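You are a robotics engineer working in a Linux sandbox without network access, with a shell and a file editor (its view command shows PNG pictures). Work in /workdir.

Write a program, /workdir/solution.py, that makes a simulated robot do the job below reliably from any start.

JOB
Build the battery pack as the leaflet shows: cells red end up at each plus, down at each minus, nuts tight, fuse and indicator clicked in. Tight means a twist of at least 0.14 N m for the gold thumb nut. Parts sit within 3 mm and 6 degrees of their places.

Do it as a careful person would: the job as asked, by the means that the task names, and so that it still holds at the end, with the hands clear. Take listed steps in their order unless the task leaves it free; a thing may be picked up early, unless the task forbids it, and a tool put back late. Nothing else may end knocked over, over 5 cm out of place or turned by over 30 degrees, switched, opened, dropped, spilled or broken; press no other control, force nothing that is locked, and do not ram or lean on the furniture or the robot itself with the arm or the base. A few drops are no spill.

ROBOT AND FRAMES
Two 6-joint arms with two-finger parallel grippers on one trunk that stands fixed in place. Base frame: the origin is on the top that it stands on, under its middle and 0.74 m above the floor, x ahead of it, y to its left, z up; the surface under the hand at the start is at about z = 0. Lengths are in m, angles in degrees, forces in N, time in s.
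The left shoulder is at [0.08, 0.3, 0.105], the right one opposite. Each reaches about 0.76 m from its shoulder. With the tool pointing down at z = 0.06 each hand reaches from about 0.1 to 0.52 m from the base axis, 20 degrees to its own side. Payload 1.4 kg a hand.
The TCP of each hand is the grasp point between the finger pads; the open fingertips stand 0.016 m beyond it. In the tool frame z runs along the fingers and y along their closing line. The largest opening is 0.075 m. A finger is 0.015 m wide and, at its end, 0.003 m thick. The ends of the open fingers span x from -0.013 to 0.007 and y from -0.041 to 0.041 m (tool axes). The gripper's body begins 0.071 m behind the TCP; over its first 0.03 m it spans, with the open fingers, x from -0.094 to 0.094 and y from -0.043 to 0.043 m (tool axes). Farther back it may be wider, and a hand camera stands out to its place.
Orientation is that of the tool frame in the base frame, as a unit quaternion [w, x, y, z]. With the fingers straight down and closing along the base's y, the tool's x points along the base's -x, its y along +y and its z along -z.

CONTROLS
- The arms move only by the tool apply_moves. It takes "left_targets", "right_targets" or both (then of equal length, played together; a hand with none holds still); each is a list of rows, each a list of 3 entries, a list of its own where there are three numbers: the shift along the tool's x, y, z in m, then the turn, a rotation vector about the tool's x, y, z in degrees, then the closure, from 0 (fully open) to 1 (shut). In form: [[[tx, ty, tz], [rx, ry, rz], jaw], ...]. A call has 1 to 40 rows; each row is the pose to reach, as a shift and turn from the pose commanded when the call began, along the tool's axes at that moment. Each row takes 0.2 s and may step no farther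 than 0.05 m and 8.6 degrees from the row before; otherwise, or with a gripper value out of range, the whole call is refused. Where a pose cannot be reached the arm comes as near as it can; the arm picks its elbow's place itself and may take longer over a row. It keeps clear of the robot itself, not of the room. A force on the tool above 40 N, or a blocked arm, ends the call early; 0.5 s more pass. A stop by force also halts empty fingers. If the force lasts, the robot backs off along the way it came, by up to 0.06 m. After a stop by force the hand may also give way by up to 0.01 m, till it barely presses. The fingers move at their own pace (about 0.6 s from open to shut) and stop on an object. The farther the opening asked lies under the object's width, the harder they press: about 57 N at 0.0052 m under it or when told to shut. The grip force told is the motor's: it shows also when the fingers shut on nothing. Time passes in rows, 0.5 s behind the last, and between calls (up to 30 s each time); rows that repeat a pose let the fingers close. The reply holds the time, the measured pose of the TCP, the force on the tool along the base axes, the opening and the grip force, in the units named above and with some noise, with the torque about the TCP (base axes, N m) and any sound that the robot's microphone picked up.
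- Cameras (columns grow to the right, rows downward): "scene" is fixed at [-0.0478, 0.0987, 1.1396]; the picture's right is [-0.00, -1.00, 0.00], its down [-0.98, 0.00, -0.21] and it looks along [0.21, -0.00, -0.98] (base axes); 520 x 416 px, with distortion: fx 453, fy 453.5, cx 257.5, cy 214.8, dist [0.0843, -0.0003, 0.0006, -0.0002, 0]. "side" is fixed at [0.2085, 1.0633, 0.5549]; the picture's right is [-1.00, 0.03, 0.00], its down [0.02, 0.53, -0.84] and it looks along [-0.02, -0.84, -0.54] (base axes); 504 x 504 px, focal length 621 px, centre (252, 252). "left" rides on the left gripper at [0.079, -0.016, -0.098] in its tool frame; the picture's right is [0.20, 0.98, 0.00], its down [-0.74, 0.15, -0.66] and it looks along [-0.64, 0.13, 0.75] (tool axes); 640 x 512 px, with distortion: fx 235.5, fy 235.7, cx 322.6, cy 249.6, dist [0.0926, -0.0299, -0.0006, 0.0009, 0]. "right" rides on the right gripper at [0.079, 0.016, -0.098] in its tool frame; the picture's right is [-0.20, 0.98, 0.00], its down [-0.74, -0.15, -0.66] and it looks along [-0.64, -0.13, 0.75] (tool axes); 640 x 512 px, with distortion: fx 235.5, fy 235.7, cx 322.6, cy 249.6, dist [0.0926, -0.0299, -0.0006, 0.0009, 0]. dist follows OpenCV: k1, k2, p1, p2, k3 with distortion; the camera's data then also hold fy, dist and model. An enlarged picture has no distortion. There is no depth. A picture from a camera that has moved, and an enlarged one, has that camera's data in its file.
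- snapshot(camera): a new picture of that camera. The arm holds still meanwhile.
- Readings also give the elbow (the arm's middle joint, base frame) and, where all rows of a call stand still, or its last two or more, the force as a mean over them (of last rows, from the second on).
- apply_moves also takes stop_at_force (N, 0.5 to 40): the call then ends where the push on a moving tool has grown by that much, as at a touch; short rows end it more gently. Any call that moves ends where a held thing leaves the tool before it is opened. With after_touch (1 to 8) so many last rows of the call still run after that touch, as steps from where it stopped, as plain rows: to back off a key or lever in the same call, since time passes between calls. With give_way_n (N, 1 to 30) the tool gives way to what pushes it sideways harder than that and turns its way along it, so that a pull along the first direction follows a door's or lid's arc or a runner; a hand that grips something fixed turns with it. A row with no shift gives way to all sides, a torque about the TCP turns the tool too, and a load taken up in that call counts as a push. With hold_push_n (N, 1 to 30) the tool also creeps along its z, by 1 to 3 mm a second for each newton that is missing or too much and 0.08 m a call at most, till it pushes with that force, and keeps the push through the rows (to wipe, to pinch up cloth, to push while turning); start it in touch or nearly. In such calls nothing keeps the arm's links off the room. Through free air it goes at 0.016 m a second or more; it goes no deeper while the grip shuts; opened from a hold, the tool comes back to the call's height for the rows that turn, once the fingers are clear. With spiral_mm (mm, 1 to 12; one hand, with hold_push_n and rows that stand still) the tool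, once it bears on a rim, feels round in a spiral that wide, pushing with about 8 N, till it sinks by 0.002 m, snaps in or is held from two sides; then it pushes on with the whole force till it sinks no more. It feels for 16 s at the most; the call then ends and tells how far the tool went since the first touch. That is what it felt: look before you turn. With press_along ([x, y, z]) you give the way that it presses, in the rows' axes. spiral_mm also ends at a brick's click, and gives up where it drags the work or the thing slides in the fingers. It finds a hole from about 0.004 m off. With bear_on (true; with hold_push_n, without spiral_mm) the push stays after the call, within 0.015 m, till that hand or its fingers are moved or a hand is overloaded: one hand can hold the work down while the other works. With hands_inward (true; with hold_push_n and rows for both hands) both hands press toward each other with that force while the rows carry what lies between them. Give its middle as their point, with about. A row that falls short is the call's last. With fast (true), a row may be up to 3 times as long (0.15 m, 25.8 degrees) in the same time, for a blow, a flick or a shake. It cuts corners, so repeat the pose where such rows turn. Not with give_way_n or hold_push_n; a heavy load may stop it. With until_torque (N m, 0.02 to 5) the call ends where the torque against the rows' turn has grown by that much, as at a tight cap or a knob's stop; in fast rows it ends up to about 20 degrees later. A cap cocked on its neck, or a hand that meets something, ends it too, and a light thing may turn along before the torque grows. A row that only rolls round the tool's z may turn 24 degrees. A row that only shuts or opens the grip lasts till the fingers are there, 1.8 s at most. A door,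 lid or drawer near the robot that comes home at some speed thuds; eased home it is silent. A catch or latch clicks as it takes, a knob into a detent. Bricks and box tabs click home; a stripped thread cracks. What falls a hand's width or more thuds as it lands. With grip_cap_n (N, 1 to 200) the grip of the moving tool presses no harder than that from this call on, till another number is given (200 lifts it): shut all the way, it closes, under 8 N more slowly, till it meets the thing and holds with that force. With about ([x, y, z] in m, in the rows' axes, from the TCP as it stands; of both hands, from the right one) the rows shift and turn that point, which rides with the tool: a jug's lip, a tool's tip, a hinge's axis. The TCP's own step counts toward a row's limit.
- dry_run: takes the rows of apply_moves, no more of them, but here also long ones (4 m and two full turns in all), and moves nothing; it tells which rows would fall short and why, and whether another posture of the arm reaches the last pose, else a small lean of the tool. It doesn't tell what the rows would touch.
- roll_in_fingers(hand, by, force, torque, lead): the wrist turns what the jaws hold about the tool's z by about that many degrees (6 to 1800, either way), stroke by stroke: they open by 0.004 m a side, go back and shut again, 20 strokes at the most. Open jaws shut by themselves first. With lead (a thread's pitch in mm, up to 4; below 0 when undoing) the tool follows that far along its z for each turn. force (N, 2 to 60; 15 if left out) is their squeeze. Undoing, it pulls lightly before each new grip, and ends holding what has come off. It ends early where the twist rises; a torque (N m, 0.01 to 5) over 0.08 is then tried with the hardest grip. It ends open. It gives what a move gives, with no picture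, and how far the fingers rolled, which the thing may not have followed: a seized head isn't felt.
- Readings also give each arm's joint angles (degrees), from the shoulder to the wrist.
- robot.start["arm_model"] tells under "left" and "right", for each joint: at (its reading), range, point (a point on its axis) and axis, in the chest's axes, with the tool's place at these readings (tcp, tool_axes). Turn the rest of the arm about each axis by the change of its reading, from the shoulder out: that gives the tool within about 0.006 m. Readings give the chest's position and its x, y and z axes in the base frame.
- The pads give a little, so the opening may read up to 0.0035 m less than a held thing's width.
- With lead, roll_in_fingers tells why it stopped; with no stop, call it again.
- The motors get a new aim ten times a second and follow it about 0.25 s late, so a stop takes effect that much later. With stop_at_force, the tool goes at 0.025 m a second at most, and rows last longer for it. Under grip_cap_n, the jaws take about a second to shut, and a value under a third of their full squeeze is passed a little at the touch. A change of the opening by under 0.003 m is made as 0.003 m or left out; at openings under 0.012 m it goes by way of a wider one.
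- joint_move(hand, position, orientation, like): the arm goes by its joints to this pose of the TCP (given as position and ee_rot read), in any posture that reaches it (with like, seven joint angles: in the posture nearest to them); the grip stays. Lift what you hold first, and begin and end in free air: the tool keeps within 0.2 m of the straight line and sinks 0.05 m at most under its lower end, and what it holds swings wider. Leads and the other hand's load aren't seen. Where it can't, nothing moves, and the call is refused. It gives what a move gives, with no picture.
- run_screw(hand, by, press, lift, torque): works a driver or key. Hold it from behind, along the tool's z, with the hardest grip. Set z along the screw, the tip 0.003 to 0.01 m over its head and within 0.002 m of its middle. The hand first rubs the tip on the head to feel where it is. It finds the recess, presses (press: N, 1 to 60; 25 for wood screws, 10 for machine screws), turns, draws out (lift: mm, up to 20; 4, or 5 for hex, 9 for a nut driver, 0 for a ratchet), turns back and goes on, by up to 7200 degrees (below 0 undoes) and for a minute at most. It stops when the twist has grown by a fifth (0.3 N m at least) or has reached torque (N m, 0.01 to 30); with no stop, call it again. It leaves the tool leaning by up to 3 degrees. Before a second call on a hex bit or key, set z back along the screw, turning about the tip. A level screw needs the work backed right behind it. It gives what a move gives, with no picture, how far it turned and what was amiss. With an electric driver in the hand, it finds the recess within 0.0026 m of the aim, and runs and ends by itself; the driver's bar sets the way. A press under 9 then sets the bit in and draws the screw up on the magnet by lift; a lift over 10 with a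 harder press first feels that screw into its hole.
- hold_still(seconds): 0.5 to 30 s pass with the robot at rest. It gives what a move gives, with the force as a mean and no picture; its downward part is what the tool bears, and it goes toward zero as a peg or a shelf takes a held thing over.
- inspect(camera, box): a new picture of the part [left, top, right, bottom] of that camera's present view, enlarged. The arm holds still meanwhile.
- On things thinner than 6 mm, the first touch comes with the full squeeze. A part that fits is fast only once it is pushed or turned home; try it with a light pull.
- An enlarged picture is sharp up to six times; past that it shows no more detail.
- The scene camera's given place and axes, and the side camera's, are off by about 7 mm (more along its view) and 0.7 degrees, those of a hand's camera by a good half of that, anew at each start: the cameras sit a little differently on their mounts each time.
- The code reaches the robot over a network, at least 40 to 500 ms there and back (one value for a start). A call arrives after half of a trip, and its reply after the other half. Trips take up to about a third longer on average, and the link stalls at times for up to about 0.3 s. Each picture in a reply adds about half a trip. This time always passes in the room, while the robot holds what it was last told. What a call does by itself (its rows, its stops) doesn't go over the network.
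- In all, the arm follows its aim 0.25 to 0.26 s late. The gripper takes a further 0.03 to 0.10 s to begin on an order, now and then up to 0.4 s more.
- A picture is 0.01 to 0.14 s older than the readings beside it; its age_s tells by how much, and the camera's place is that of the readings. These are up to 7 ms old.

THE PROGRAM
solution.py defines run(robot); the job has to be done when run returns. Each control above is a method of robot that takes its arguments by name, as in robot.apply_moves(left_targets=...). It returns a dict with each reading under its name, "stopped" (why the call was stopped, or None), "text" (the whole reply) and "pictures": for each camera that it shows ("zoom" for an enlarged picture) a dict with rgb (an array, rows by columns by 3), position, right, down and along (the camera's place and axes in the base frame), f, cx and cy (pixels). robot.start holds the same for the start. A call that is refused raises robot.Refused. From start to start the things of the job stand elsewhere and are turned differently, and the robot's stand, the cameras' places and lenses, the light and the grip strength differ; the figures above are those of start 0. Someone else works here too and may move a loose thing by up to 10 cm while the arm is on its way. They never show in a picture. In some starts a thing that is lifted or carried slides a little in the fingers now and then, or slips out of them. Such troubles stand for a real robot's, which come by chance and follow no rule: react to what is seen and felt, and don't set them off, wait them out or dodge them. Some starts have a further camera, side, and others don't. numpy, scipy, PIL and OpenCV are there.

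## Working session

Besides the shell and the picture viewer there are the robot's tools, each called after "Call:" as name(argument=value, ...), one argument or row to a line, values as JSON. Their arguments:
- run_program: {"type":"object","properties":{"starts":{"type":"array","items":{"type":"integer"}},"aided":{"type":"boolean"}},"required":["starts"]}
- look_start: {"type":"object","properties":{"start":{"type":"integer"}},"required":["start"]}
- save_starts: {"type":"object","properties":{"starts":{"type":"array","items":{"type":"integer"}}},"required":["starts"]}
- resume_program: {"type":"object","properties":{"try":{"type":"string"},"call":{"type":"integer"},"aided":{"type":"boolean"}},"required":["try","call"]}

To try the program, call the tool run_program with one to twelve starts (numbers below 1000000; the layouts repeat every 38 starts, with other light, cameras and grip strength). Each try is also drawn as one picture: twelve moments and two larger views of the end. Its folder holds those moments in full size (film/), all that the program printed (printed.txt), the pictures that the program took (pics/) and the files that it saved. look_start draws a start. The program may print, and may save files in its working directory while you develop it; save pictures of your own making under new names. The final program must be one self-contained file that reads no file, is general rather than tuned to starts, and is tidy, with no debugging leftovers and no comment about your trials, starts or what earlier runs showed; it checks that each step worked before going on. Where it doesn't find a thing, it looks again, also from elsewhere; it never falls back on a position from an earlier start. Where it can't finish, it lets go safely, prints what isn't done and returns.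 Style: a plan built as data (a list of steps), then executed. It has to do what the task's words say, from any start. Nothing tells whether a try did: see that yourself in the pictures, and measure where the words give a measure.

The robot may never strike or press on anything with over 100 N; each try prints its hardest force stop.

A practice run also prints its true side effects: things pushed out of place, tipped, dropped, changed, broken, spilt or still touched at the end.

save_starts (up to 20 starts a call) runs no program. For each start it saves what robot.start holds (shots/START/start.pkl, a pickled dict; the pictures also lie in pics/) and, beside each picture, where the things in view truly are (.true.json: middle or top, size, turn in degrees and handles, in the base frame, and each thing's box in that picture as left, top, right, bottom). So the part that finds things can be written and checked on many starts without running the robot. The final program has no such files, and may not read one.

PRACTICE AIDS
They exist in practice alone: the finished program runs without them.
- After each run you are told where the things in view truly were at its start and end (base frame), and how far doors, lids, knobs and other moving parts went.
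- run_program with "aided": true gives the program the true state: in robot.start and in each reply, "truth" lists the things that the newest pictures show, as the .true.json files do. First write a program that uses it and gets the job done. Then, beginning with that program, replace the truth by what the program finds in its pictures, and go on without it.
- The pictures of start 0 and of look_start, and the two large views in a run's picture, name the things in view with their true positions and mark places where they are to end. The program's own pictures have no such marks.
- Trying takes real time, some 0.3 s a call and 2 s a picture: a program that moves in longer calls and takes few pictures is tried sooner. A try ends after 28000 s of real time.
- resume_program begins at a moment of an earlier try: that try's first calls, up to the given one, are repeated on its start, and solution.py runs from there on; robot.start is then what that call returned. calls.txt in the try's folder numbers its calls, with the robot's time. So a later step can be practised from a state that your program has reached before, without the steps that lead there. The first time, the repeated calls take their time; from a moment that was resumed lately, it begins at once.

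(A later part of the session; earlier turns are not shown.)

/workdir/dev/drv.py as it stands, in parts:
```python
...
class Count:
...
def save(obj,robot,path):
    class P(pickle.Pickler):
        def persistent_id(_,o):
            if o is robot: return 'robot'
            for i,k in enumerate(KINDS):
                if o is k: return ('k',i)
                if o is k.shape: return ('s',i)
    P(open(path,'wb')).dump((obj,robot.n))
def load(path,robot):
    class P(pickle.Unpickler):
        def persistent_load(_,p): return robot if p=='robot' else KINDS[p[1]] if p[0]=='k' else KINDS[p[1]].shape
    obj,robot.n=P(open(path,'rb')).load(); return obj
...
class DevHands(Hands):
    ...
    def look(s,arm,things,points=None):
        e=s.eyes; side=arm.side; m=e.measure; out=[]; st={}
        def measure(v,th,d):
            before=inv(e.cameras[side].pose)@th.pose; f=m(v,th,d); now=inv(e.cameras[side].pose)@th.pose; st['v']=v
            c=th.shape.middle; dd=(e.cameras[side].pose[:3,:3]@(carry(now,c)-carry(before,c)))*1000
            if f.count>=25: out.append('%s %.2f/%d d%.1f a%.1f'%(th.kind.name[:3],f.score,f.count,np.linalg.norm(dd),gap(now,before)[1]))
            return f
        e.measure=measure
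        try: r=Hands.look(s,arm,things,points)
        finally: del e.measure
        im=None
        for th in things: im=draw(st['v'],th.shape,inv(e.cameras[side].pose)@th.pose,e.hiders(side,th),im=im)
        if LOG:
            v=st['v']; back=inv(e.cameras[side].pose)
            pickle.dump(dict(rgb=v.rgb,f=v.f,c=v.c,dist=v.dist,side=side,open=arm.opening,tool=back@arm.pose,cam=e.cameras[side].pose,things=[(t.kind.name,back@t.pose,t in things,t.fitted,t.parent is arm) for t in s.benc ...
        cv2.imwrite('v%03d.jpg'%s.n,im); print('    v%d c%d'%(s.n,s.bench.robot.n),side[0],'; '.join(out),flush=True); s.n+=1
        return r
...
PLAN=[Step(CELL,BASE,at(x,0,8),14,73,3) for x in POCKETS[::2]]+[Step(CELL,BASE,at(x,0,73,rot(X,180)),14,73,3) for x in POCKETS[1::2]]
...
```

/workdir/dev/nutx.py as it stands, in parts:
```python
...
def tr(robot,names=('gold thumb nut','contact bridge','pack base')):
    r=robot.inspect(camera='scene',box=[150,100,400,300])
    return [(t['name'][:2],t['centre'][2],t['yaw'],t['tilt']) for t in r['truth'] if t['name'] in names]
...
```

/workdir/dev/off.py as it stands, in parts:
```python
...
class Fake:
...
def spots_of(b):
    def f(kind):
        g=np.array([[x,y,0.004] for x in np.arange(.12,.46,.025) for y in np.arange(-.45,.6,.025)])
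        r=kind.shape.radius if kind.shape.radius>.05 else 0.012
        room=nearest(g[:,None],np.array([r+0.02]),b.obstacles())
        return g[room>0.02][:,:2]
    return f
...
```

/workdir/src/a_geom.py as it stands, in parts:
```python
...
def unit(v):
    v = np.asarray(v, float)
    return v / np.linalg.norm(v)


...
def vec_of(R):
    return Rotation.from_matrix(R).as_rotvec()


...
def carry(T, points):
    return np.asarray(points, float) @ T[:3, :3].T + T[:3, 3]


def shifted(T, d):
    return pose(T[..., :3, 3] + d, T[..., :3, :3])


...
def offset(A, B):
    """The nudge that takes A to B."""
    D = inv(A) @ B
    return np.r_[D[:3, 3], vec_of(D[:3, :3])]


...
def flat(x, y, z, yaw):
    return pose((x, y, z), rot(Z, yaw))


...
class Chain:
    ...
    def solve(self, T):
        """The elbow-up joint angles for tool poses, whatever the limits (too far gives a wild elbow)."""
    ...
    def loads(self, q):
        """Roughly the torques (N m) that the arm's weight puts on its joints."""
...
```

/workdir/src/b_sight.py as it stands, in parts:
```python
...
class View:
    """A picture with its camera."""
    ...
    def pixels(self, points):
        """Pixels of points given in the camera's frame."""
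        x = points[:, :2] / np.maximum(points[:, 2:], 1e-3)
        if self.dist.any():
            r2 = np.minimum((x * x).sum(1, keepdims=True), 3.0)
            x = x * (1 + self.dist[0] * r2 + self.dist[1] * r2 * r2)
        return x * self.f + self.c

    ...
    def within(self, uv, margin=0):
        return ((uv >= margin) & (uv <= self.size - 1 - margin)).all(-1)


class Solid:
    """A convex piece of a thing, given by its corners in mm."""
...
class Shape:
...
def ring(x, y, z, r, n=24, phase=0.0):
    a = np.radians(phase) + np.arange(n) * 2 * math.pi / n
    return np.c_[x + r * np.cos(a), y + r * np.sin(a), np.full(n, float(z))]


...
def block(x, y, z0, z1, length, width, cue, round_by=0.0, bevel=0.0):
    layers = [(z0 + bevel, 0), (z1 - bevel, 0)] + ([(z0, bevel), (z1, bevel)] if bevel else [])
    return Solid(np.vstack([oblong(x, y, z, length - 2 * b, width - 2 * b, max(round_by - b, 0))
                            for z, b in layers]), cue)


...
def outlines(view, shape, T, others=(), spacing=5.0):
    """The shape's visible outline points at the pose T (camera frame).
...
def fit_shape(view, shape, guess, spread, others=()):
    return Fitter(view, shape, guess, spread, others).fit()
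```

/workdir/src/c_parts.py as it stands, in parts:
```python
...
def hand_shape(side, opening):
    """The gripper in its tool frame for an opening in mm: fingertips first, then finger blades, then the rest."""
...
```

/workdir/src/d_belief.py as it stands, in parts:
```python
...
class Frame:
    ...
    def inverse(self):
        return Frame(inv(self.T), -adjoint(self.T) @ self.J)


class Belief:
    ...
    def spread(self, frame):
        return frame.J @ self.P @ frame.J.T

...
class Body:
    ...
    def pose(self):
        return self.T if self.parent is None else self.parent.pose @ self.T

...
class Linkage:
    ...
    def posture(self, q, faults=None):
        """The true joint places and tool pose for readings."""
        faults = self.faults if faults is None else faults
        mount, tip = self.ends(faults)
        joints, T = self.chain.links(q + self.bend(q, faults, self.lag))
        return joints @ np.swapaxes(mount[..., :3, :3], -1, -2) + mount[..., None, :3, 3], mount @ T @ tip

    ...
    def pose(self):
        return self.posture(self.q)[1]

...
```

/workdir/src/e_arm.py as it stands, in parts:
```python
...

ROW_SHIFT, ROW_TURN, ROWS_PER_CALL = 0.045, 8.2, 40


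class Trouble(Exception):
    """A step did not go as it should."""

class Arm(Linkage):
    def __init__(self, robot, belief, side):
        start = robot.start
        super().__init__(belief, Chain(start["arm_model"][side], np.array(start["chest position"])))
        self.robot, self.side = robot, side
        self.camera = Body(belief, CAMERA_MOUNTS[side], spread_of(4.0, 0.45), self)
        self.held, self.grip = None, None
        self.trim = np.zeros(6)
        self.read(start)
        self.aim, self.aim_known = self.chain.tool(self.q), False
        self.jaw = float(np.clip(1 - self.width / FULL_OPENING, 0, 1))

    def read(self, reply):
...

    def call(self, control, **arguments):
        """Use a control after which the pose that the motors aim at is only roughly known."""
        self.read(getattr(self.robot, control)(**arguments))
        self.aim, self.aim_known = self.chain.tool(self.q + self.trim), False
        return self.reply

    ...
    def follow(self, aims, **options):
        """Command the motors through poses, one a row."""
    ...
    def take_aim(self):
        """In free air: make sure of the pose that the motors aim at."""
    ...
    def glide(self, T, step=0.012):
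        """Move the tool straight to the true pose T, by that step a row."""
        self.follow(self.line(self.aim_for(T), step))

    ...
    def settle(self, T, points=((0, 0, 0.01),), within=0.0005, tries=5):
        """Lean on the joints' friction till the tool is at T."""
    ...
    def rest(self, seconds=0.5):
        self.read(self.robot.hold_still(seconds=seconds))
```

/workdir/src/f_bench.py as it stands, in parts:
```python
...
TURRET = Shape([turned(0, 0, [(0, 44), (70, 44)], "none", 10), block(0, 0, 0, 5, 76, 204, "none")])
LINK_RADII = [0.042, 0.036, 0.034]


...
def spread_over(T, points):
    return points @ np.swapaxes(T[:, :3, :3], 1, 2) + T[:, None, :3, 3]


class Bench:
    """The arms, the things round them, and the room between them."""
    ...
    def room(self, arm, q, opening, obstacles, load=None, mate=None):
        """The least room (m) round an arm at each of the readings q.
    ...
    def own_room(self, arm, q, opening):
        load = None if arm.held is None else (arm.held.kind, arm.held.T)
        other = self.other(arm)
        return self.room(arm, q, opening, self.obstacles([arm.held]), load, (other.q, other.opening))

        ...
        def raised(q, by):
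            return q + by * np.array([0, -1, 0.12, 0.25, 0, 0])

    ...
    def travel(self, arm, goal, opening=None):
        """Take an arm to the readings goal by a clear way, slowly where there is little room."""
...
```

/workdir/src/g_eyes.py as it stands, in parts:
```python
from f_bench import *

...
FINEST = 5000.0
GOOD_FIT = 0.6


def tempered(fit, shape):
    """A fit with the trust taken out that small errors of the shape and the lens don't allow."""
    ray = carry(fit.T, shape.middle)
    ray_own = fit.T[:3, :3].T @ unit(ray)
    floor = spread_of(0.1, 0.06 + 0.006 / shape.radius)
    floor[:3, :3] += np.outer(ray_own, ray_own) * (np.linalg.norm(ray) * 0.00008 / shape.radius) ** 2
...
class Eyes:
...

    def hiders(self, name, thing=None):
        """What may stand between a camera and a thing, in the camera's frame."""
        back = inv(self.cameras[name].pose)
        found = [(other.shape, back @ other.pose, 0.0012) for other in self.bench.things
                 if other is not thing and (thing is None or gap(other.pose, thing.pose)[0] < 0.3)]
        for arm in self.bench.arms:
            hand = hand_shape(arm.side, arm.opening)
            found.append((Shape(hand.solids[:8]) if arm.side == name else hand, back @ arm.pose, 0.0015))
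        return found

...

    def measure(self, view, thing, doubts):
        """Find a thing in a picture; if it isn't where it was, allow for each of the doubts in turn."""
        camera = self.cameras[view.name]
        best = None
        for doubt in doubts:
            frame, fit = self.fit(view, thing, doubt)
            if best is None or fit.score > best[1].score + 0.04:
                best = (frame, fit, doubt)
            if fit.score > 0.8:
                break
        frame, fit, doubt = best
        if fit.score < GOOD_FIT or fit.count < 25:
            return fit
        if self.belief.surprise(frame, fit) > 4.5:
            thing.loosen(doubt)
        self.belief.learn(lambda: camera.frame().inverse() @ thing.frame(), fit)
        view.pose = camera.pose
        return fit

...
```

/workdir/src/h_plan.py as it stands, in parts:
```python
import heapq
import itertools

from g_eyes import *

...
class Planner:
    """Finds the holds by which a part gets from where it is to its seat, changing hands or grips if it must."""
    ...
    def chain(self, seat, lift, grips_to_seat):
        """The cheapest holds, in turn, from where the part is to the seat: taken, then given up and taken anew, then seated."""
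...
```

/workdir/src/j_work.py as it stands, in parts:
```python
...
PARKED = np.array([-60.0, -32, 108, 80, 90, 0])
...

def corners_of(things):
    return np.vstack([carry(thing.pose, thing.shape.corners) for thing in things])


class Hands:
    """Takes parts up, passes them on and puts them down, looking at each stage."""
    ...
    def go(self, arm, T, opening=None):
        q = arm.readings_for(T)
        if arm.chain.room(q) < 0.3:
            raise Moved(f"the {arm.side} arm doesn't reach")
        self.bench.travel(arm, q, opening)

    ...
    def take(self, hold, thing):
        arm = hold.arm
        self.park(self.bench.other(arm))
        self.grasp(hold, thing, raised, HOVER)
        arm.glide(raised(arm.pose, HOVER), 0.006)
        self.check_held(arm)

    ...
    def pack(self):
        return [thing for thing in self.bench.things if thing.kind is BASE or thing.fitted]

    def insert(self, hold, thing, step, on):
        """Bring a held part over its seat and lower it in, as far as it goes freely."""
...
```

View /workdir/view/a.png

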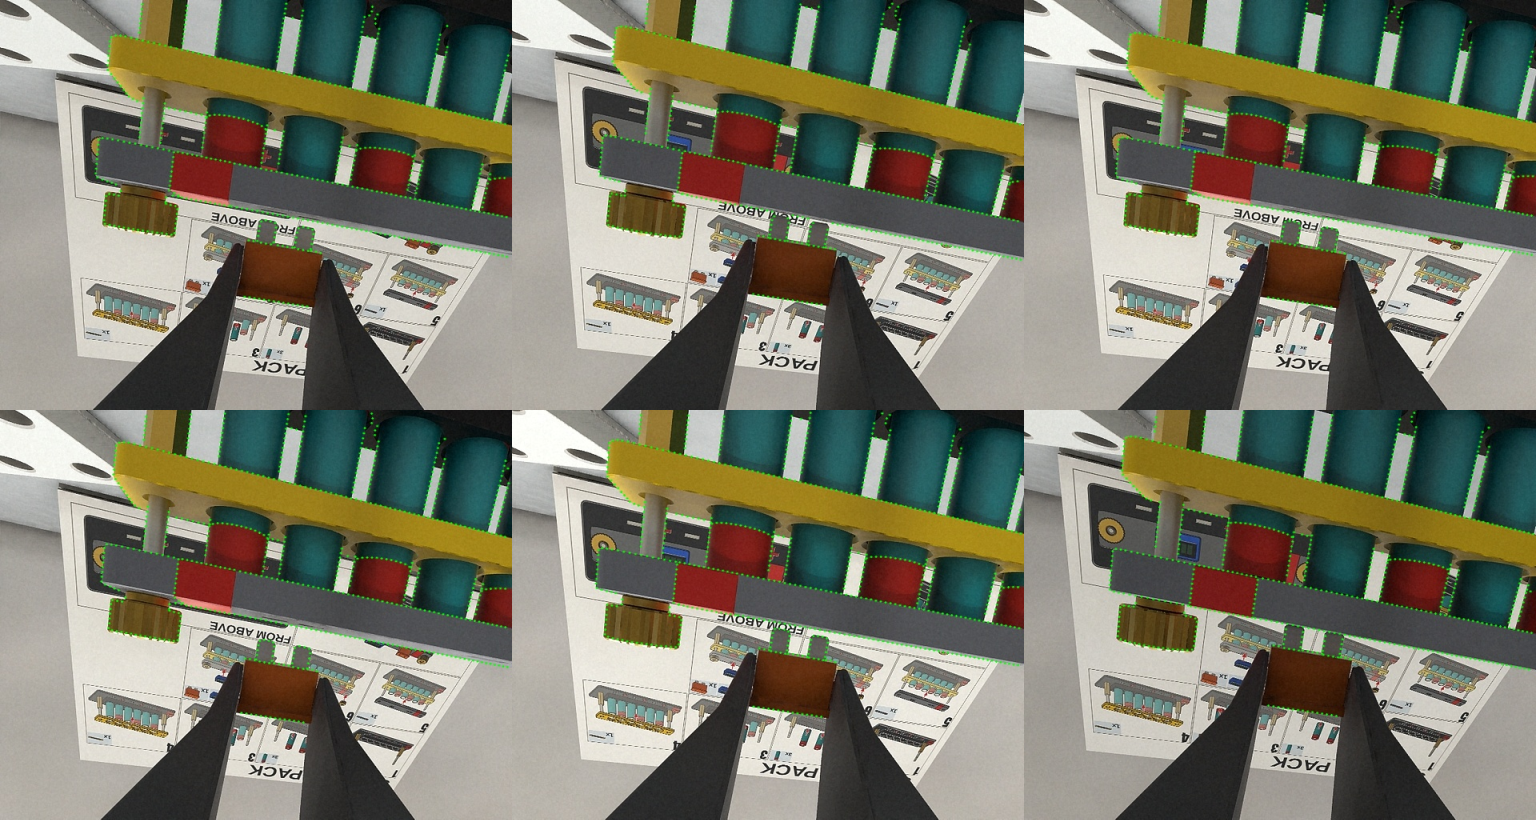

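```bash
cd /workdir && python3 - <<'EOF'
import re
p='src/g_eyes.py'; s=open(p).read()
s+='''
    def vantage(self, arm, things, unlike=()):
        """Readings from which an arm's camera sees things well, and from another side than the places unlike."""
        bench, lens, other = self.bench, self.lenses[arm.side], self.bench.other(arm)
        points = corners_of(things)
        middle = (points.min(0) + points.max(0)) / 2
        q = bench.rng.uniform([-100, -45, 50, 0, 45, -110], [100, 55, 140, 84, 135, 110], (40000, 6))
        tools = arm.posture(q)[1]
        cameras = tools @ arm.camera.T
        local = spread_over(inv(cameras), middle + np.ptp(points, axis=0) * BOX_CORNERS)
        uv = lens.pixels(local.reshape(-1, 3)).reshape(len(q), -1, 2)
        rays = cameras[:, :3, 3] - middle
        far = np.linalg.norm(rays, axis=1)
        merit = np.log(np.minimum(far, 0.2) / np.maximum(far, 0.2)) - np.abs(q - arm.q).max(1) / 400 - np.abs(rays[:, 2] / far - 0.65)
        for place in unlike:
            merit += np.log(np.minimum(np.linalg.norm(np.cross(rays, unit(place - middle)), axis=1) / far, 0.9))
        useful = ((local[..., 2].min(1) > 0.06) & lens.within(uv, 25).all(1) & (uv[..., 1].max(1) < ABOVE_FINGERS)
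                  & (tools[:, 2, 3] > 0.05) & (arm.chain.room(q) > 4))
        order = np.flatnonzero(useful)[np.argsort(-merit[useful])][:240]
        order = order[bench.own_room(arm, q[order], arm.opening) > 0.022] if len(order) else order
        best = (-np.inf, None)
        for k in order[:40]:
            if merit[k] < best[0]:
                break
            shares = []
            for thing in things:
                T = inv(cameras[k]) @ thing.pose
                hiders = [(shape, inv(cameras[k]) @ where, grow) for shape, where, grow in self.hiders(thing, [other])]
                shares.append(len(outlines(lens, thing.shape, T, hiders, 1.0)[0]) / max(len(outlines(lens, thing.shape, T, (), 1.0)[0]), 1))
            best = max(best, (merit[k] + 1.5 * np.log(min(shares) + 1e-3), k), key=lambda option: option[0])
        if best[1] is None:
            raise Trouble(f"the {arm.side} hand's camera has no view of the {things[0].kind.name}")
        return q[best[1]]
'''
old=s[s.index('    def hiders(self'):s.index('    def measure(self')]
new='''    def hiders(self, thing, arms, seer=None):
        """What may stand between a camera and a thing."""
        found = [(other.shape, other.pose, 0.0012) for other in self.bench.things
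                 if other is not thing and (thing is None or gap(other.pose, thing.pose)[0] < 0.3)]
        for arm in arms:
            hand = hand_shape(arm.side, arm.opening)
            if arm.side == seer:
                found.append((Shape(hand.solids[:8]), arm.pose, 0.0015))
            else:
                found += [(hand, arm.pose, 0.0015), (arm.limbs(), pose(), 0.0)]
        return found

    def hiders_for(self, name, thing):
        back = inv(self.cameras[name].pose)
        return [(shape, back @ T, grow) for shape, T, grow in self.hiders(thing, self.bench.arms, name)]

    def fit(self, view, thing, extra):
        frame = self.cameras[view.name].frame().inverse() @ thing.frame()
        fit = fit_shape(view, thing.shape, frame.T, self.belief.spread(frame) + extra, self.hiders_for(view.name, thing))
        return frame, tempered(fit, thing.shape)

'''
s=s.replace(old,new)
s=s.replace('''GOOD_FIT = 0.6
''','''GOOD_FIT = 0.6
ABOVE_FINGERS = 240
BOX_CORNERS = np.array(list(itertools.product((-0.5, 0.5), repeat=3)))


def corners_of(things):
    return np.vstack([carry(thing.pose, thing.shape.corners) for thing in things])
''').replace('from f_bench import *','import itertools\n\nfrom f_bench import *')
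open(p,'w').write(s)
p='src/j_work.py'; s=open(p).read()
s=s.replace('''def corners_of(things):
    return np.vstack([carry(thing.pose, thing.shape.corners) for thing in things])


''','')
open(p,'w').write(s)
p='src/e_arm.py'; s=open(p).read()
s=s.replace('''ROW_SHIFT, ROW_TURN, ROWS_PER_CALL = 0.045, 8.2, 40
''','''ROW_SHIFT, ROW_TURN, ROWS_PER_CALL = 0.045, 8.2, 40
LINK_RADII = [0.042, 0.036, 0.034]
''').replace('''    def call(self, control''','''    def limbs(self):
        """The upper arm, forearm and wrist as a shape in the base frame."""
        if self.limbs_at is not self.q:
            joints = self.posture(self.q)[0]
            ball = np.vstack([ring(0, 0, 0, 1, 6), ring(0, 0, 0.8, 0.6, 3), ring(0, 0, -0.8, 0.6, 3, 60)])
            self.limbs_at, self.limbs_shape = self.q, Shape(
                Solid(np.vstack([a + r * ball, b + r * ball]) / MM, "none") for a, b, r in zip(joints, joints[1:], LINK_RADII))
        return self.limbs_shape

    def call(self, control''').replace('''class Arm(Linkage):
''','''class Arm(Linkage):
    limbs_at = limbs_shape = None

''')
open(p,'w').write(s)
p='src/f_bench.py'; s=open(p).read()
s=s.replace('LINK_RADII = [0.042, 0.036, 0.034]\n','')
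open(p,'w').write(s)
p='dev/drv.py'; s=open(p).read()
s=s.replace('e.hiders(side,th)','e.hiders_for(side,th)')
s=s.replace("if f.count>=25: out.append","if f.count>=25 and (th in things[:2] or th.kind is BRIDGE or f.score<.6): out.append")
open(p,'w').write(s)
EOF
cat > solution.py <<'EOF'
import sys; sys.path.insert(0,'/workdir/dev')
from nutx import *
def run(robot):
    robot=Count(robot); h=load('/workdir/runs/020_start4/s9.pkl',robot); b=h.bench; L,R=b.arms; e=h.eyes
    names=('plug-in fuse','charge indicator','contact bridge')
    step=PLAN[10]; th=[t for t in b.things if t.kind is FUSE][0]; on=[t for t in b.things if t.kind is BRIDGE][0]
    c=Planner(b,th,spots_of(b)).chain(on.pose@step.seat,step.clear,lambda g:True); h.take(c[0],th)
    c=Planner(b,th,spots_of(b)).chain(on.pose@step.seat,step.clear,lambda g:True); hold=c[1]; a=hold.arm; o=b.other(a)
    def tool(height): return raised(on.pose@step.seat@hold.twin,height)@inv(th.T)
    def off(): return offset(step.seat@hold.twin,inv(on.pose)@th.pose)*U
    def sd(): return np.sqrt(np.diag(b.belief.spread(on.frame().inverse()@th.frame())))*U
    bottom=th.shape.corners[(th.shape.corners@step.seat[2,:3]).argsort()[:16]]
    def near(): p=corners_of([th]); return np.vstack([p+.03,p-.03])
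    h.go(a,tool(.019)); h.look(a,[th]+h.pack()); a.glide(tool(.012),.005); a.settle(tool(.012),carry(th.T,bottom)); h.look(a,[th]+h.pack(),near()); print(off(),sd())
    t0=time.time(); q=e.vantage(o,[th,on],[a.camera.pose[:3,3]]); print('vantage',q,time.time()-t0); b.travel(o,q)
    h.look(o,h.pack()+[th]); print(off(),sd()); h.look(o,[th]+h.pack(),near()); print(off(),sd())
    a.settle(tool(.0105),carry(th.T,bottom),.0004); h.look(o,[th]+h.pack(),near()); print(off(),sd())
    save(h,robot,'t%d.pkl'%robot.n); print('CALL',robot.n)
    for i in range(14):
        a.follow([shifted(a.aim,-0.002*Z),shifted(a.aim,-0.004*Z),shifted(a.aim,-0.004*Z)]); txt=a.reply['text']
        h.look(o,[th,on],near()); print(i,off(),'F',a.force,'click' in txt)
        if 'click' in txt: print(txt); break
    print(tr(robot,names))
EOF
```

```text
(no output)
```

Call:
resume_program(
  try="020_start4",
  call=656,
  aided=true,
)

```text
start 4: the program ran to its end; ended at 896 s after 57 calls; force stops 0; side effects: pack fuse is still touched; picture: runs/022_start4/film.png
truly, at the start (base frame, m): pack base middle [0.264, 0.012, 0.046], turned 93.0 degrees; lithium cell middle [0.353, -0.147, 0.037], turned -65.0 degrees; lithium cell middle [0.375, -0.194, 0.037], turned -65.0 degrees; lithium cell middle [0.397, -0.242, 0.037], turned -65.0 degrees; lithium cell middle [0.402, -0.125, 0.037], turned -65.0 degrees; lithium cell middle [0.424, -0.172, 0.037], turned -65.0 degrees; lithium cell middle [0.446, -0.219, 0.037], turned -65.0 degrees; spacer frame middle [0.382, 0.33, 0.02], turned -100.0 degrees; contact bridge middle [0.451, 0.318, 0.021], turned -100.0 degrees; gold thumb nut middle [0.186, 0.005, 0.007], turned 18.0 degrees; gold thumb nut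 middle [0.182, -0.107, 0.007], turned -96.0 degrees; plug-in fuse middle [0.234, 0.372, 0.005], turned 91.0 degrees; charge indicator middle [0.308, 0.294, 0.008], turned -123.0 degrees; frame rest middle [0.417, 0.324, 0.008], turned -100.0 degrees; cell block middle [0.4, -0.183, 0.008], turned -65.0 degrees; fuse holder middle [0.255, 0.275, 0.005], turned -90.0 degrees
truly, at the end (base frame, m): pack base middle [0.266, 0.011, 0.046], turned 93.0 degrees; lithium cell middle [0.266, 0.0, 0.041], turned 63.0 degrees; lithium cell middle [0.269, -0.046, 0.041], turned 49.0 degrees; lithium cell middle [0.263, 0.046, 0.041], turned -11.0 degrees; lithium cell middle [0.265, 0.023, 0.041], turned 169.0 degrees; lithium cell middle [0.268, -0.023, 0.041], turned -55.0 degrees; lithium cell middle [0.262, 0.069, 0.041], turned -37.0 degrees; spacer frame middle [0.266, 0.011, 0.052], turned -86.0 degrees; contact bridge middle [0.266, 0.011, 0.078], turned 94.0 degrees; gold thumb nut middle [0.261, 0.093, 0.09], turned 56.0 degrees; gold thumb nut middle [0.271, -0.071, 0.09], turned -131.0 degrees; plug-in fuse middle [0.28, -0.032, 0.096], turned 94.0 degrees; charge indicator middle [0.308, 0.294, 0.008], turned -123.0 degrees; cell block middle [0.399, -0.183, 0.008], turned -65.0 degrees; leaflet middle [0.604, 0.033, 0.133], turned -91.0 degrees; fuse holder middle [0.255, 0.275, 0.005], turned -90.0 degrees
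bri 0.96/212 d0.0 a0.1
[ 1.37 -0.34  9.36  0.19 -0.79 -0.09] [0.15 0.59 0.12 1.   0.41 0.97]
vantage [ 37.01  -9.71  93.63  57.36  64.06 -91.58] 1.1452195644378662
    v134 c678 r bas 0.98/425 d0.4 a0.1; bri 0.98/201 d0.1 a0.1
[ 1.36 -0.61  9.32  0.73 -0.82 -0.28] [0.13 0.31 0.12 0.89 0.41 0.83]
    v135 c679 r fus 0.98/43 d0.4 a0.6; bas 0.96/293 d0.1 a0.1; bri 0.99/283 d0.1 a0.0
[ 1.31 -0.42  9.29  1.34 -0.84 -0.46] [0.13 0.23 0.11 0.73 0.4  0.65]
    v136 c684 r fus 0.96/46 d0.4 a0.2; bas 0.92/303 d0.0 a0.0; bri 0.98/284 d0.1 a0.0
[-0.16 -0.04 10.11  0.15  0.17  0.29] [0.22 0.23 0.23 0.64 0.4  0.57]
CALL 684
    v137 c686 r fus 0.97/46 d0.2 a0.3; bri 0.98/277 d0.0 a0.0
0 [-1.28 -0.77  9.52  0.41  0.29  0.27] F [ 0.4  0.3 -0.3] False
    v138 c688 r fus 1.00/43 d0.0 a0.1; bri 0.98/271 d0.0 a0.0
1 [-3.07 -1.4   6.85  0.46  0.78  0.33] F [-0.6  0.   2.3] False
    v139 c690 r fus 0.99/43 d0.2 a0.0; bri 0.98/272 d0.0 a0.0
2 [-3.56 -1.97  6.7   0.21  0.84  0.24] F [-2.8  0.1  3.7] False
    v140 c692 r fus 1.00/35 d2.5 a0.2; bri 0.98/272 d0.0 a0.0
3 [-2.86 -1.4   5.74 -0.36  0.77  0.36] F [-2.3 -0.3  4.1] False
    v141 c694 r fus 0.98/34 d0.4 a0.4; bri 0.98/272 d0.1 a0.0
4 [-3.02 -1.62  5.74 -1.02  0.87  0.17] F [-5.1  0.6  6.5] False
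    v142 c696 r fus 0.99/34 d0.2 a0.2; bri 0.97/272 d0.1 a0.0
5 [-3.03 -1.78  5.8  -1.89  0.83  0.06] F [-5.6  0.6  7.8] False
    v143 c698 r fus 0.99/34 d0.2 a0.2; bri 0.98/272 d0.2 a0.0
6 [-3.06 -2.21  5.76 -2.73  0.94  0.  ] F [-5.9  1.1  9.2] False
    v144 c700 r fus 0.98/36 d0.4 a0.1; bri 0.98/268 d1.4 a0.3
7 [-3.6  -2.31  6.16 -3.61  1.23  0.22] F [-5.3 -1.4  8. ] False
    v145 c702 r fus 1.00/44 d2.9 a0.2; bri 0.97/265 d1.2 a0.1
8 [-6.8  -8.72  6.75 -4.61  2.54  0.59] F [-4.   1.2  9. ] False
    v146 c704 r fus 0.99/44 d0.3 a0.3; bri 0.97/268 d0.1 a0.0
9 [-6.92 -9.3   6.72 -4.7   2.76  0.75] F [-3.3  1.5  9. ] False
    v147 c706 r fus 0.99/39 d0.9 a0.3; bri 0.98/263 d0.0 a0.0
10 [ -6.95 -10.44   6.71  -5.34   3.1    1.01] F [-4.6  1.9 11.3] False
    v148 c708 r fus 0.99/40 d0.5 a0.1; bri 0.97/266 d0.2 a0.0
11 [ -7.13 -11.03   6.75  -6.24   3.57   1.07] F [-5.7  1.2 12.4] False
    v149 c710 r fus 0.99/42 d0.3 a0.1; bri 0.97/263 d0.0 a0.0
12 [ -8.28 -12.59   6.72  -7.01   3.88   1.28] F [-5.8  2.3 12.8] False
    v150 c712 r fus 1.00/43 d0.3 a0.2; bri 0.97/259 d0.3 a0.1
13 [ -8.58 -13.71   7.1   -7.64   4.34   1.47] F [-5.6  1.7 13.9] False
[('co', 0.078, 94.0, 1), ('pl', 0.096, 94.0, 6), ('ch', 0.008, -123.0, 23)]
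```

```bash
cd /workdir && cat > solution.py <<'EOF'
import sys; sys.path.insert(0,'/workdir/dev')
from drv import *
def run(robot):
    robot=Count(robot); b=Bench(robot); L,R=b.arms; log=[]; rng=np.random.default_rng(1)
    b.furniture+=[(Shape([block(0,0,0,250,200,600,'none')]),flat(.6,0,0,0)),(Shape([block(0,0,0,90,500,1400,'none')]),flat(.4,0,0,0))]
    for a in b.arms:
        a.take_aim(); a.glide(shifted(a.pose,[-0.1,0,0.04]),0.03)
    for a in b.arms:
        b.travel(b.other(a),PARKED)
        def rec(tag): log.append((a.side,tag,a.chain.solve(a.aim),a.q.copy(),a.force,a.torque,robot.t))
        for n in range(3):
            while True:
                q=rng.uniform([-40,-30,60,20,60,-90],[50,40,130,80,120,90]); T=a.posture(q)[1]
                if .12<T[2,3]<.2 and T[2,2]<-.3 and b.own_room(a,q,75)[0]>.025 and np.hypot(*(T[:2,3]-a.chain.foot[:2]))>.15: break
            b.travel(a,q); rec('arrive'); a.rest(1.5); a.aim=a.chain.tool(q); a.aim_known=True; rec('rest')
            c=q.copy()
            for d in [.25]*7+[-.25]*8+[1.5,-.5,-.5,-.5,2,-2.5]:
                c=c+d*np.array([1,-1,1,1,1,1]); a.follow([a.chain.tool(c)]); rec('step')
            for rows in (2,8):
              for d in (3,-3):
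                c0=c; c=c+d*np.array([1,-1,1,1,1,1]); a.follow(list(a.chain.tool(np.linspace(c0,c,rows+1)[1:]))); rec('ramp%d'%rows)
                a.follow([a.aim]*3); rec('wait')
    pickle.dump((log,L.chain,R.chain),open('log.pkl','wb'))
EOF
```

```text
(no output)
```

Call:
run_program(
  starts=[4,7],
)

```text
start 4: the program ran to its end; ended at 199 s after 192 calls; force stops 0; side effects: none; picture: runs/023_start4/film.png
truly, at the start (base frame, m): pack base middle [0.264, 0.012, 0.046], turned 93.0 degrees; lithium cell middle [0.353, -0.147, 0.037], turned -65.0 degrees; lithium cell middle [0.375, -0.194, 0.037], turned -65.0 degrees; lithium cell middle [0.397, -0.242, 0.037], turned -65.0 degrees; lithium cell middle [0.402, -0.125, 0.037], turned -65.0 degrees; lithium cell middle [0.424, -0.172, 0.037], turned -65.0 degrees; lithium cell middle [0.446, -0.219, 0.037], turned -65.0 degrees; spacer frame middle [0.382, 0.33, 0.02], turned -100.0 degrees; contact bridge middle [0.451, 0.318, 0.021], turned -100.0 degrees; gold thumb nut middle [0.186, 0.005, 0.007], turned 18.0 degrees; gold thumb nut middle [0.182, -0.107, 0.007], turned -96.0 degrees; plug-in fuse middle [0.234, 0.372, 0.005], turned 91.0 degrees; charge indicator middle [0.308, 0.294, 0.008], turned -123.0 degrees; frame rest middle [0.417, 0.324, 0.008], turned -100.0 degrees; cell block middle [0.4, -0.183, 0.008], turned -65.0 degrees; fuse holder middle [0.255, 0.275, 0.005], turned -90.0 degrees
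truly, at the end (base frame, m): pack base middle [0.264, 0.012, 0.046], turned 93.0 degrees; lithium cell middle [0.353, -0.147, 0.037], turned -65.0 degrees; lithium cell middle [0.375, -0.194, 0.037], turned -65.0 degrees; lithium cell middle [0.397, -0.242, 0.037], turned -65.0 degrees; lithium cell middle [0.402, -0.125, 0.037], turned -65.0 degrees; lithium cell middle [0.424, -0.172, 0.037], turned -65.0 degrees; lithium cell middle [0.446, -0.219, 0.037], turned -65.0 degrees; spacer frame middle [0.382, 0.33, 0.02], turned -100.0 degrees; contact bridge middle [0.451, 0.318, 0.021], turned -100.0 degrees; gold thumb nut middle [0.186, 0.005, 0.007], turned 18.0 degrees; gold thumb nut middle [0.182, -0.107, 0.007], turned -96.0 degrees; plug-in fuse middle [0.234, 0.372, 0.005], turned 91.0 degrees; charge indicator middle [0.308, 0.294, 0.008], turned -123.0 degrees; switch plate middle [0.37, -0.585, 0.021], turned -90.0 degrees; plate rest middle [0.33, -0.585, 0.009], turned -90.0 degrees; keypad board middle [0.29, -0.585, 0.027], turned -90.0 degrees

start 7: the program ran to its end; ended at 205 s after 192 calls; force stops 0; side effects: none; picture: runs/023_start7/film.png
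truly, at the start (base frame, m): pack base middle [0.268, 0.024, 0.046], turned 3.0 degrees; lithium cell middle [0.355, -0.056, 0.037], turned -96.0 degrees; lithium cell middle [0.349, -0.107, 0.037], turned -96.0 degrees; lithium cell middle [0.344, -0.159, 0.037], turned -96.0 degrees; lithium cell middle [0.409, -0.062, 0.037], turned -96.0 degrees; lithium cell middle [0.403, -0.113, 0.037], turned -96.0 degrees; lithium cell middle [0.397, -0.165, 0.037], turned -96.0 degrees; spacer frame middle [0.266, 0.238, 0.02], turned -99.0 degrees; contact bridge middle [0.335, 0.226, 0.021], turned -99.0 degrees; gold thumb nut middle [0.202, -0.166, 0.007], turned 174.0 degrees; gold thumb nut middle [0.255, -0.172, 0.007], turned -100.0 degrees; plug-in fuse middle [0.154, 0.246, 0.005], turned 79.0 degrees; charge indicator middle [0.142, 0.108, 0.008], turned -84.0 degrees; frame rest middle [0.3, 0.232, 0.008], turned -99.0 degrees; cell block middle [0.376, -0.11, 0.008], turned -96.0 degrees; fuse holder middle [0.205, 0.225, 0.005], turned -90.0 degrees
truly, at the end (base frame, m): pack base middle [0.268, 0.024, 0.046], turned 3.0 degrees; lithium cell middle [0.355, -0.056, 0.037], turned -96.0 degrees; lithium cell middle [0.349, -0.107, 0.037], turned -96.0 degrees; lithium cell middle [0.344, -0.159, 0.037], turned -96.0 degrees; lithium cell middle [0.409, -0.062, 0.037], turned -96.0 degrees; lithium cell middle [0.403, -0.113, 0.037], turned -96.0 degrees; lithium cell middle [0.397, -0.165, 0.037], turned -96.0 degrees; spacer frame middle [0.266, 0.238, 0.02], turned -99.0 degrees; contact bridge middle [0.335, 0.226, 0.021], turned -99.0 degrees; gold thumb nut middle [0.202, -0.166, 0.007], turned 174.0 degrees; gold thumb nut middle [0.255,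 -0.172, 0.007], turned -100.0 degrees; plug-in fuse middle [0.154, 0.246, 0.005], turned 79.0 degrees; charge indicator middle [0.142, 0.108, 0.008], turned -84.0 degrees; switch plate middle [0.32, -0.635, 0.021], turned -90.0 degrees; fuse holder middle [0.205, 0.225, 0.005], turned -90.0 degrees; plate rest middle [0.28, -0.635, 0.009], turned -90.0 degrees
```

```bash
cd /workdir && cat > dev/fric.py <<'EOF'
import sys,pickle; sys.path[:0]=['/workdir/src','/workdir/dev']
from e_arm import *
np.set_printoptions(precision=2,suppress=True,linewidth=170,sign=' ')
def jac(ch,q):
    T=ch.tool(q); T2=ch.tool(q+1e-4*np.eye(6)); J=np.zeros((6,6))
    for j in range(6): J[:3,j]=(T2[j,:3,3]-T[:3,3]); J[3:,j]=vec_of(T2[j,:3,:3]@T[:3,:3].T)
    return J/np.radians(1e-4)
for r in sys.argv[1:]:
    log,cl,cr=pickle.load(open(r+'/log.pkl','rb')); ch={'left':cl,'right':cr}
    for side in ch:
        E=np.array([np.radians(c-q) for s,t,c,q,F,M,_ in log if s==side]); TA=np.array([jac(ch[s],q).T@np.r_[F,M] for s,t,c,q,F,M,_ in log if s==side])
        fit=[np.polyfit(E[:,j],TA[:,j],1) for j in range(6)]
        print(side,'K',np.array([f[0] for f in fit]),'b',np.array([f[1] for f in fit]),'res',np.array([np.std(TA[:,j]-np.polyval(fit[j],E[:,j])) for j in range(6)]))
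    if r==sys.argv[1]:
      prev=None
      for s,t,c,q,F,M,tt in log[:31]:
        print('%-6s'%t,(c-q)*[1,-1,1,1,1,1],'' if prev is None else (q-prev)*[1,-1,1,1,1,1]); prev=q
    for k in range(0,len(log),31):
        e=np.array([(c-q)*[1,-1,1,1,1,1] for s,t,c,q,F,M,_ in log[k:k+31]]); up=e[[7,8]].mean(0); dn=e[[15,16]].mean(0)
        print(log[k][0][0],'load',ch[log[k][0]].loads(log[k][3])[1:5],'half',(up-dn)/2,'mid',(up+dn)/2*[1,-1,1,1,1,1])
EOF
python3 dev/fric.py runs/023_start4 runs/023_start7
```

```text
left K [-12.    14.39 -44.76 -21.13   5.69  -3.65] b [ 0.02  0.02 -0.04 -0.03 -0.    0.01] res [ 0.2   0.16  0.3   0.23  0.11  0.05]
right K [ -7.47  13.23 -37.65 -31.81   1.93   0.28] b [ 0.04  0.02 -0.04  0.   -0.01  0.  ] res [ 0.13  0.15  0.28  0.21  0.08  0.03]
arrive [-0.07  0.52  0.51 -0.67 -0.06  0.52] 
rest   [-0.08  0.44  0.36 -0.5  -0.12  0.54] [ 0.01  0.08  0.16 -0.17  0.06 -0.02]
step   [-0.01  0.44  0.25 -0.24  0.01  0.48] [ 0.19  0.25  0.36 -0.02  0.12  0.31]
step   [ 0.2   0.56  0.47 -0.05  0.38  0.38] [ 0.04  0.13  0.02  0.06 -0.12  0.35]
step   [ 0.27  0.47  0.34  0.29  0.27  0.31] [ 0.19  0.34  0.38 -0.09  0.36  0.32]
step   [ 0.27  0.14 -0.04  0.48  0.39  0.29] [ 0.24  0.58  0.64  0.06  0.13  0.27]
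step   [ 0.1   0.46  0.32 -0.06  0.14  0.26] [ 0.42 -0.07 -0.11  0.79  0.51  0.28]
step   [ 0.22  0.53  0.46  0.3   0.36  0.47] [ 0.13  0.18  0.11 -0.12  0.03  0.05]
step   [ 0.29  0.42  0.31  0.5   0.4   0.17] [ 0.18  0.36  0.4   0.05  0.2   0.54]
step   [ 0.25  0.18  0.04  0.28  0.29  0.08] [-0.21 -0.01  0.02 -0.03 -0.14 -0.16]
step   [ 0.1  -0.04 -0.17 -0.01  0.08 -0.16] [-0.1  -0.03 -0.04  0.04 -0.04 -0.01]
step   [-0.24 -0.23 -0.32 -0.09 -0.32 -0.37] [ 0.09 -0.06 -0.1  -0.17  0.15 -0.04]
step   [-0.28 -0.37 -0.53 -0.37 -0.29 -0.25] [-0.21 -0.11 -0.04  0.03 -0.29 -0.37]
step   [-0.14  0.03  0.09 -0.57 -0.29 -0.13] [-0.39 -0.65 -0.86 -0.05 -0.25 -0.37]
step   [-0.19 -0.21 -0.27 -0.55 -0.2  -0.23] [-0.2  -0.01  0.11 -0.27 -0.34 -0.15]
step   [-0.11 -0.17 -0.25 -0.62 -0.14 -0.1 ] [-0.33 -0.29 -0.27 -0.17 -0.31 -0.38]
step   [-0.16 -0.15 -0.22 -0.77 -0.35 -0.27] [-0.2  -0.27 -0.28 -0.1  -0.04 -0.08]
step   [ 0.13  0.48  0.38  0.47 -0.15  0.1 ] [ 1.21  0.87  0.89  0.25  1.3   1.13]
step   [-0.08  0.05 -0.1  -0.12 -0.22 -0.17] [-0.29 -0.06 -0.02  0.1  -0.43 -0.23]
step   [-0.11 -0.42 -0.57 -0.45 -0.26 -0.03] [-0.47 -0.04 -0.03 -0.17 -0.45 -0.64]
step   [-0.11 -0.34 -0.49 -0.27 -0.23 -0.03] [-0.5  -0.57 -0.57 -0.68 -0.54 -0.51]
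step   [ 0.23  0.2  -0.2   0.99  0.1   0.23] [ 1.65  1.46  1.7   0.74  1.68  1.74]
step   [-0.17 -0.35 -0.77 -0.33 -0.26 -0.29] [-2.09 -1.96 -1.93 -1.17 -2.14 -1.98]
ramp2  [ 0.41  0.46  0.48  0.42  0.61  0.25] [ 2.42  2.19  1.75  2.25  2.13  2.45]
wait   [ 0.39  0.45  0.48  0.41  0.6   0.24] [ 0.02  0.01  0.01  0.    0.01  0.02]
ramp2  [-0.25 -0.37 -0.49 -0.84 -0.4  -0.46] [-2.36 -2.18 -2.03 -1.74 -2.01 -2.3 ]
wait   [-0.09 -0.43 -0.52 -0.61 -0.29 -0.28] [-0.16  0.06  0.03 -0.24 -0.11 -0.19]
ramp8  [ 0.26  0.47  0.41  0.44  0.31  0.32] [ 2.64  2.1   2.07  1.95  2.4   2.41]
wait   [ 0.22  0.45  0.37  0.46  0.28  0.28] [ 0.04  0.02  0.03 -0.02  0.03  0.03]
ramp8  [-0.24 -0.26 -0.28 -0.74 -0.39 -0.12] [-2.54 -2.29 -2.34 -1.8  -2.33 -2.6 ]
wait   [-0.24 -0.28 -0.3  -0.72 -0.42 -0.2 ] [-0.    0.02  0.02 -0.02  0.03  0.09]
l load [ 4.89  6.62  1.08  0.17] half [ 0.2   0.32  0.31  0.55  0.31  0.25] mid [ 0.06 -0.16  0.07 -0.15  0.07  0.07]
l load [ 1.97  5.64  0.16 -0.27] half [ 0.21  0.07  0.36  0.4   0.43  0.38] mid [ 0.13  0.01 -0.12 -0.03  0.16  0.02]
l load [ 5.64  5.85  0.43 -0.08] half [ 0.31  0.31  0.27  0.32  0.39  0.49] mid [-0.01  0.09 -0.26  0.08 -0.07 -0.11]
r load [ 2.44  5.7   0.22  0.29] half [ 0.11  0.11  0.15  0.37  0.38  0.3 ] mid [ 0.15 -0.13  0.   -0.1  -0.04  0.09]
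r load [ 1.85  5.79  0.37 -0.18] half [ 0.37  0.31  0.54  0.27  0.63  0.44] mid [ 0.15  0.06 -0.19  0.12  0.26  0.23]
r load [ 6.1   6.09  0.66  0.17] half [ 0.21  0.43  0.35  0.38  0.41  0.32] mid [ 0.11  0.01 -0.23 -0.01  0.03  0.18]
left K [ -7.08  13.21 -36.46 -24.41   5.86  -2.78] b [ 0.    0.01 -0.05 -0.03  0.01 -0.  ] res [ 0.14  0.16  0.27  0.21  0.08  0.04]
right K [ -8.81   9.75 -28.81 -21.79   4.28  -0.6 ] b [ 0.01  0.01 -0.05 -0.02  0.01  0.  ] res [ 0.14  0.12  0.27  0.19  0.09  0.03]
l load [ 4.89  6.63  1.08  0.17] half [ 0.24  0.26  0.26  0.43  0.33  0.25] mid [-0.12 -0.01 -0.2  -0.1  -0.21 -0.04]
l load [ 1.96  5.64  0.15 -0.27] half [ 0.24  0.2   0.55  0.22  0.41  0.3 ] mid [ 0.03  0.06 -0.14 -0.08  0.04  0.2 ]
l load [ 5.62  5.86  0.44 -0.08] half [ 0.23  0.34  0.4   0.01  0.24  0.35] mid [ 0.12 -0.19  0.14 -0.23  0.02  0.01]
r load [ 2.43  5.7   0.22  0.29] half [ 0.32  0.3   0.48  0.2   0.44  0.47] mid [ 0.15 -0.03 -0.05 -0.08  0.09  0.2 ]
r load [ 1.88  5.81  0.38 -0.18] half [ 0.24  0.26  0.5   0.35  0.36  0.35] mid [ 0.22  0.03 -0.21  0.19  0.23  0.34]
r load [ 6.16  6.08  0.65  0.17] half [ 0.23  0.53  0.57  0.28  0.23  0.3 ] mid [ 0.02 -0.16 -0.03 -0.06  0.04  0.06]
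```

```bash
cd /workdir && python3 - <<'EOF'
s=open('solution.py').read()
s=s.replace("a.force,a.torque,robot.t))","a.force,a.torque,robot.t)); J.append(np.array(a.reply[a.side+'_joint angles'])[[0,1,3,4,5,6]]); P.append(a.chain.solve(View(robot.snapshot(camera=a.side)['pictures'][a.side]).told@inv(CAMERA_MOUNTS[a.side])) if len(log)<=31 else 0)")
s=s.replace("log=[];","log=[]; J=[]; P=[];").replace("    pickle.dump((log,","    pickle.dump((J,P),open('j.pkl','wb')); print(a.reply['text']); pickle.dump((log,")
open('solution.py','w').write(s)
EOF
```

```text
(no output)
```

Call:
run_program(
  starts=[4],
)

```text
start 4: the program ran to its end; ended at 202 s after 223 calls; force stops 0; side effects: none; picture: runs/024_start4/film.png
truly, at the start (base frame, m): pack base middle [0.264, 0.012, 0.046], turned 93.0 degrees; lithium cell middle [0.353, -0.147, 0.037], turned -65.0 degrees; lithium cell middle [0.375, -0.194, 0.037], turned -65.0 degrees; lithium cell middle [0.397, -0.242, 0.037], turned -65.0 degrees; lithium cell middle [0.402, -0.125, 0.037], turned -65.0 degrees; lithium cell middle [0.424, -0.172, 0.037], turned -65.0 degrees; lithium cell middle [0.446, -0.219, 0.037], turned -65.0 degrees; spacer frame middle [0.382, 0.33, 0.02], turned -100.0 degrees; contact bridge middle [0.451, 0.318, 0.021], turned -100.0 degrees; gold thumb nut middle [0.186, 0.005, 0.007], turned 18.0 degrees; gold thumb nut middle [0.182, -0.107, 0.007], turned -96.0 degrees; plug-in fuse middle [0.234, 0.372, 0.005], turned 91.0 degrees; charge indicator middle [0.308, 0.294, 0.008], turned -123.0 degrees; frame rest middle [0.417, 0.324, 0.008], turned -100.0 degrees; cell block middle [0.4, -0.183, 0.008], turned -65.0 degrees; fuse holder middle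 [0.255, 0.275, 0.005], turned -90.0 degrees
truly, at the end (base frame, m): pack base middle [0.264, 0.012, 0.046], turned 93.0 degrees; lithium cell middle [0.353, -0.147, 0.037], turned -65.0 degrees; lithium cell middle [0.375, -0.194, 0.037], turned -65.0 degrees; lithium cell middle [0.397, -0.242, 0.037], turned -65.0 degrees; lithium cell middle [0.402, -0.125, 0.037], turned -65.0 degrees; lithium cell middle [0.424, -0.172, 0.037], turned -65.0 degrees; lithium cell middle [0.446, -0.219, 0.037], turned -65.0 degrees; spacer frame middle [0.382, 0.33, 0.02], turned -100.0 degrees; contact bridge middle [0.451, 0.318, 0.021], turned -100.0 degrees; gold thumb nut middle [0.186, 0.005, 0.007], turned 18.0 degrees; gold thumb nut middle [0.182, -0.107, 0.007], turned -96.0 degrees; plug-in fuse middle [0.234, 0.372, 0.005], turned 91.0 degrees; charge indicator middle [0.308, 0.294, 0.008], turned -123.0 degrees; switch plate middle [0.37, -0.585, 0.021], turned -90.0 degrees; plate rest middle [0.33, -0.585, 0.009], turned -90.0 degrees; keypad board middle [0.29, -0.585, 0.027], turned -90.0 degrees
t: 202.1
left_position: [0.1413, 0.4401, 0.2102]
left_ee_rot: [0.183, -0.488, 0.847, 0.105]
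left_force: [-0.1, 0.4, -0.1]
left_mean force: [-0.13, 0.03, 0.08]
left_torque: [0.06, 0.01, -0.03]
left_gripper_width: 0.0749
left_grip_force: 0.0
left_joint angles: [-59.9, -32.0, 0.0, 107.8, 79.8, 90.0, -0.1]
left_elbow: [0.0, 0.1959, 0.329]
right_position: [0.4033, -0.419, 0.1999]
right_ee_rot: [0.261, 0.446, 0.853, 0.076]
right_force: [-0.1, 0.0, -0.6]
right_mean force: [-0.39, 0.53, -0.28]
right_torque: [-0.01, 0.0, 0.0]
right_gripper_width: 0.0749
right_grip_force: 0.0
right_joint angles: [-26.2, 1.3, 0.0, 90.3, 57.6, 82.2, 31.1]
right_elbow: [0.0829, -0.311, 0.369]
right joints allow a turn about the tool's z of: [90.0, -150.0]
chest position: [-0.0002, 0.0001, 0.105]
chest axes: [[1.0, 0.0, 0.0], [0.0, 1.0, 0.0], [0.0, 0.0, 1.0]]
```

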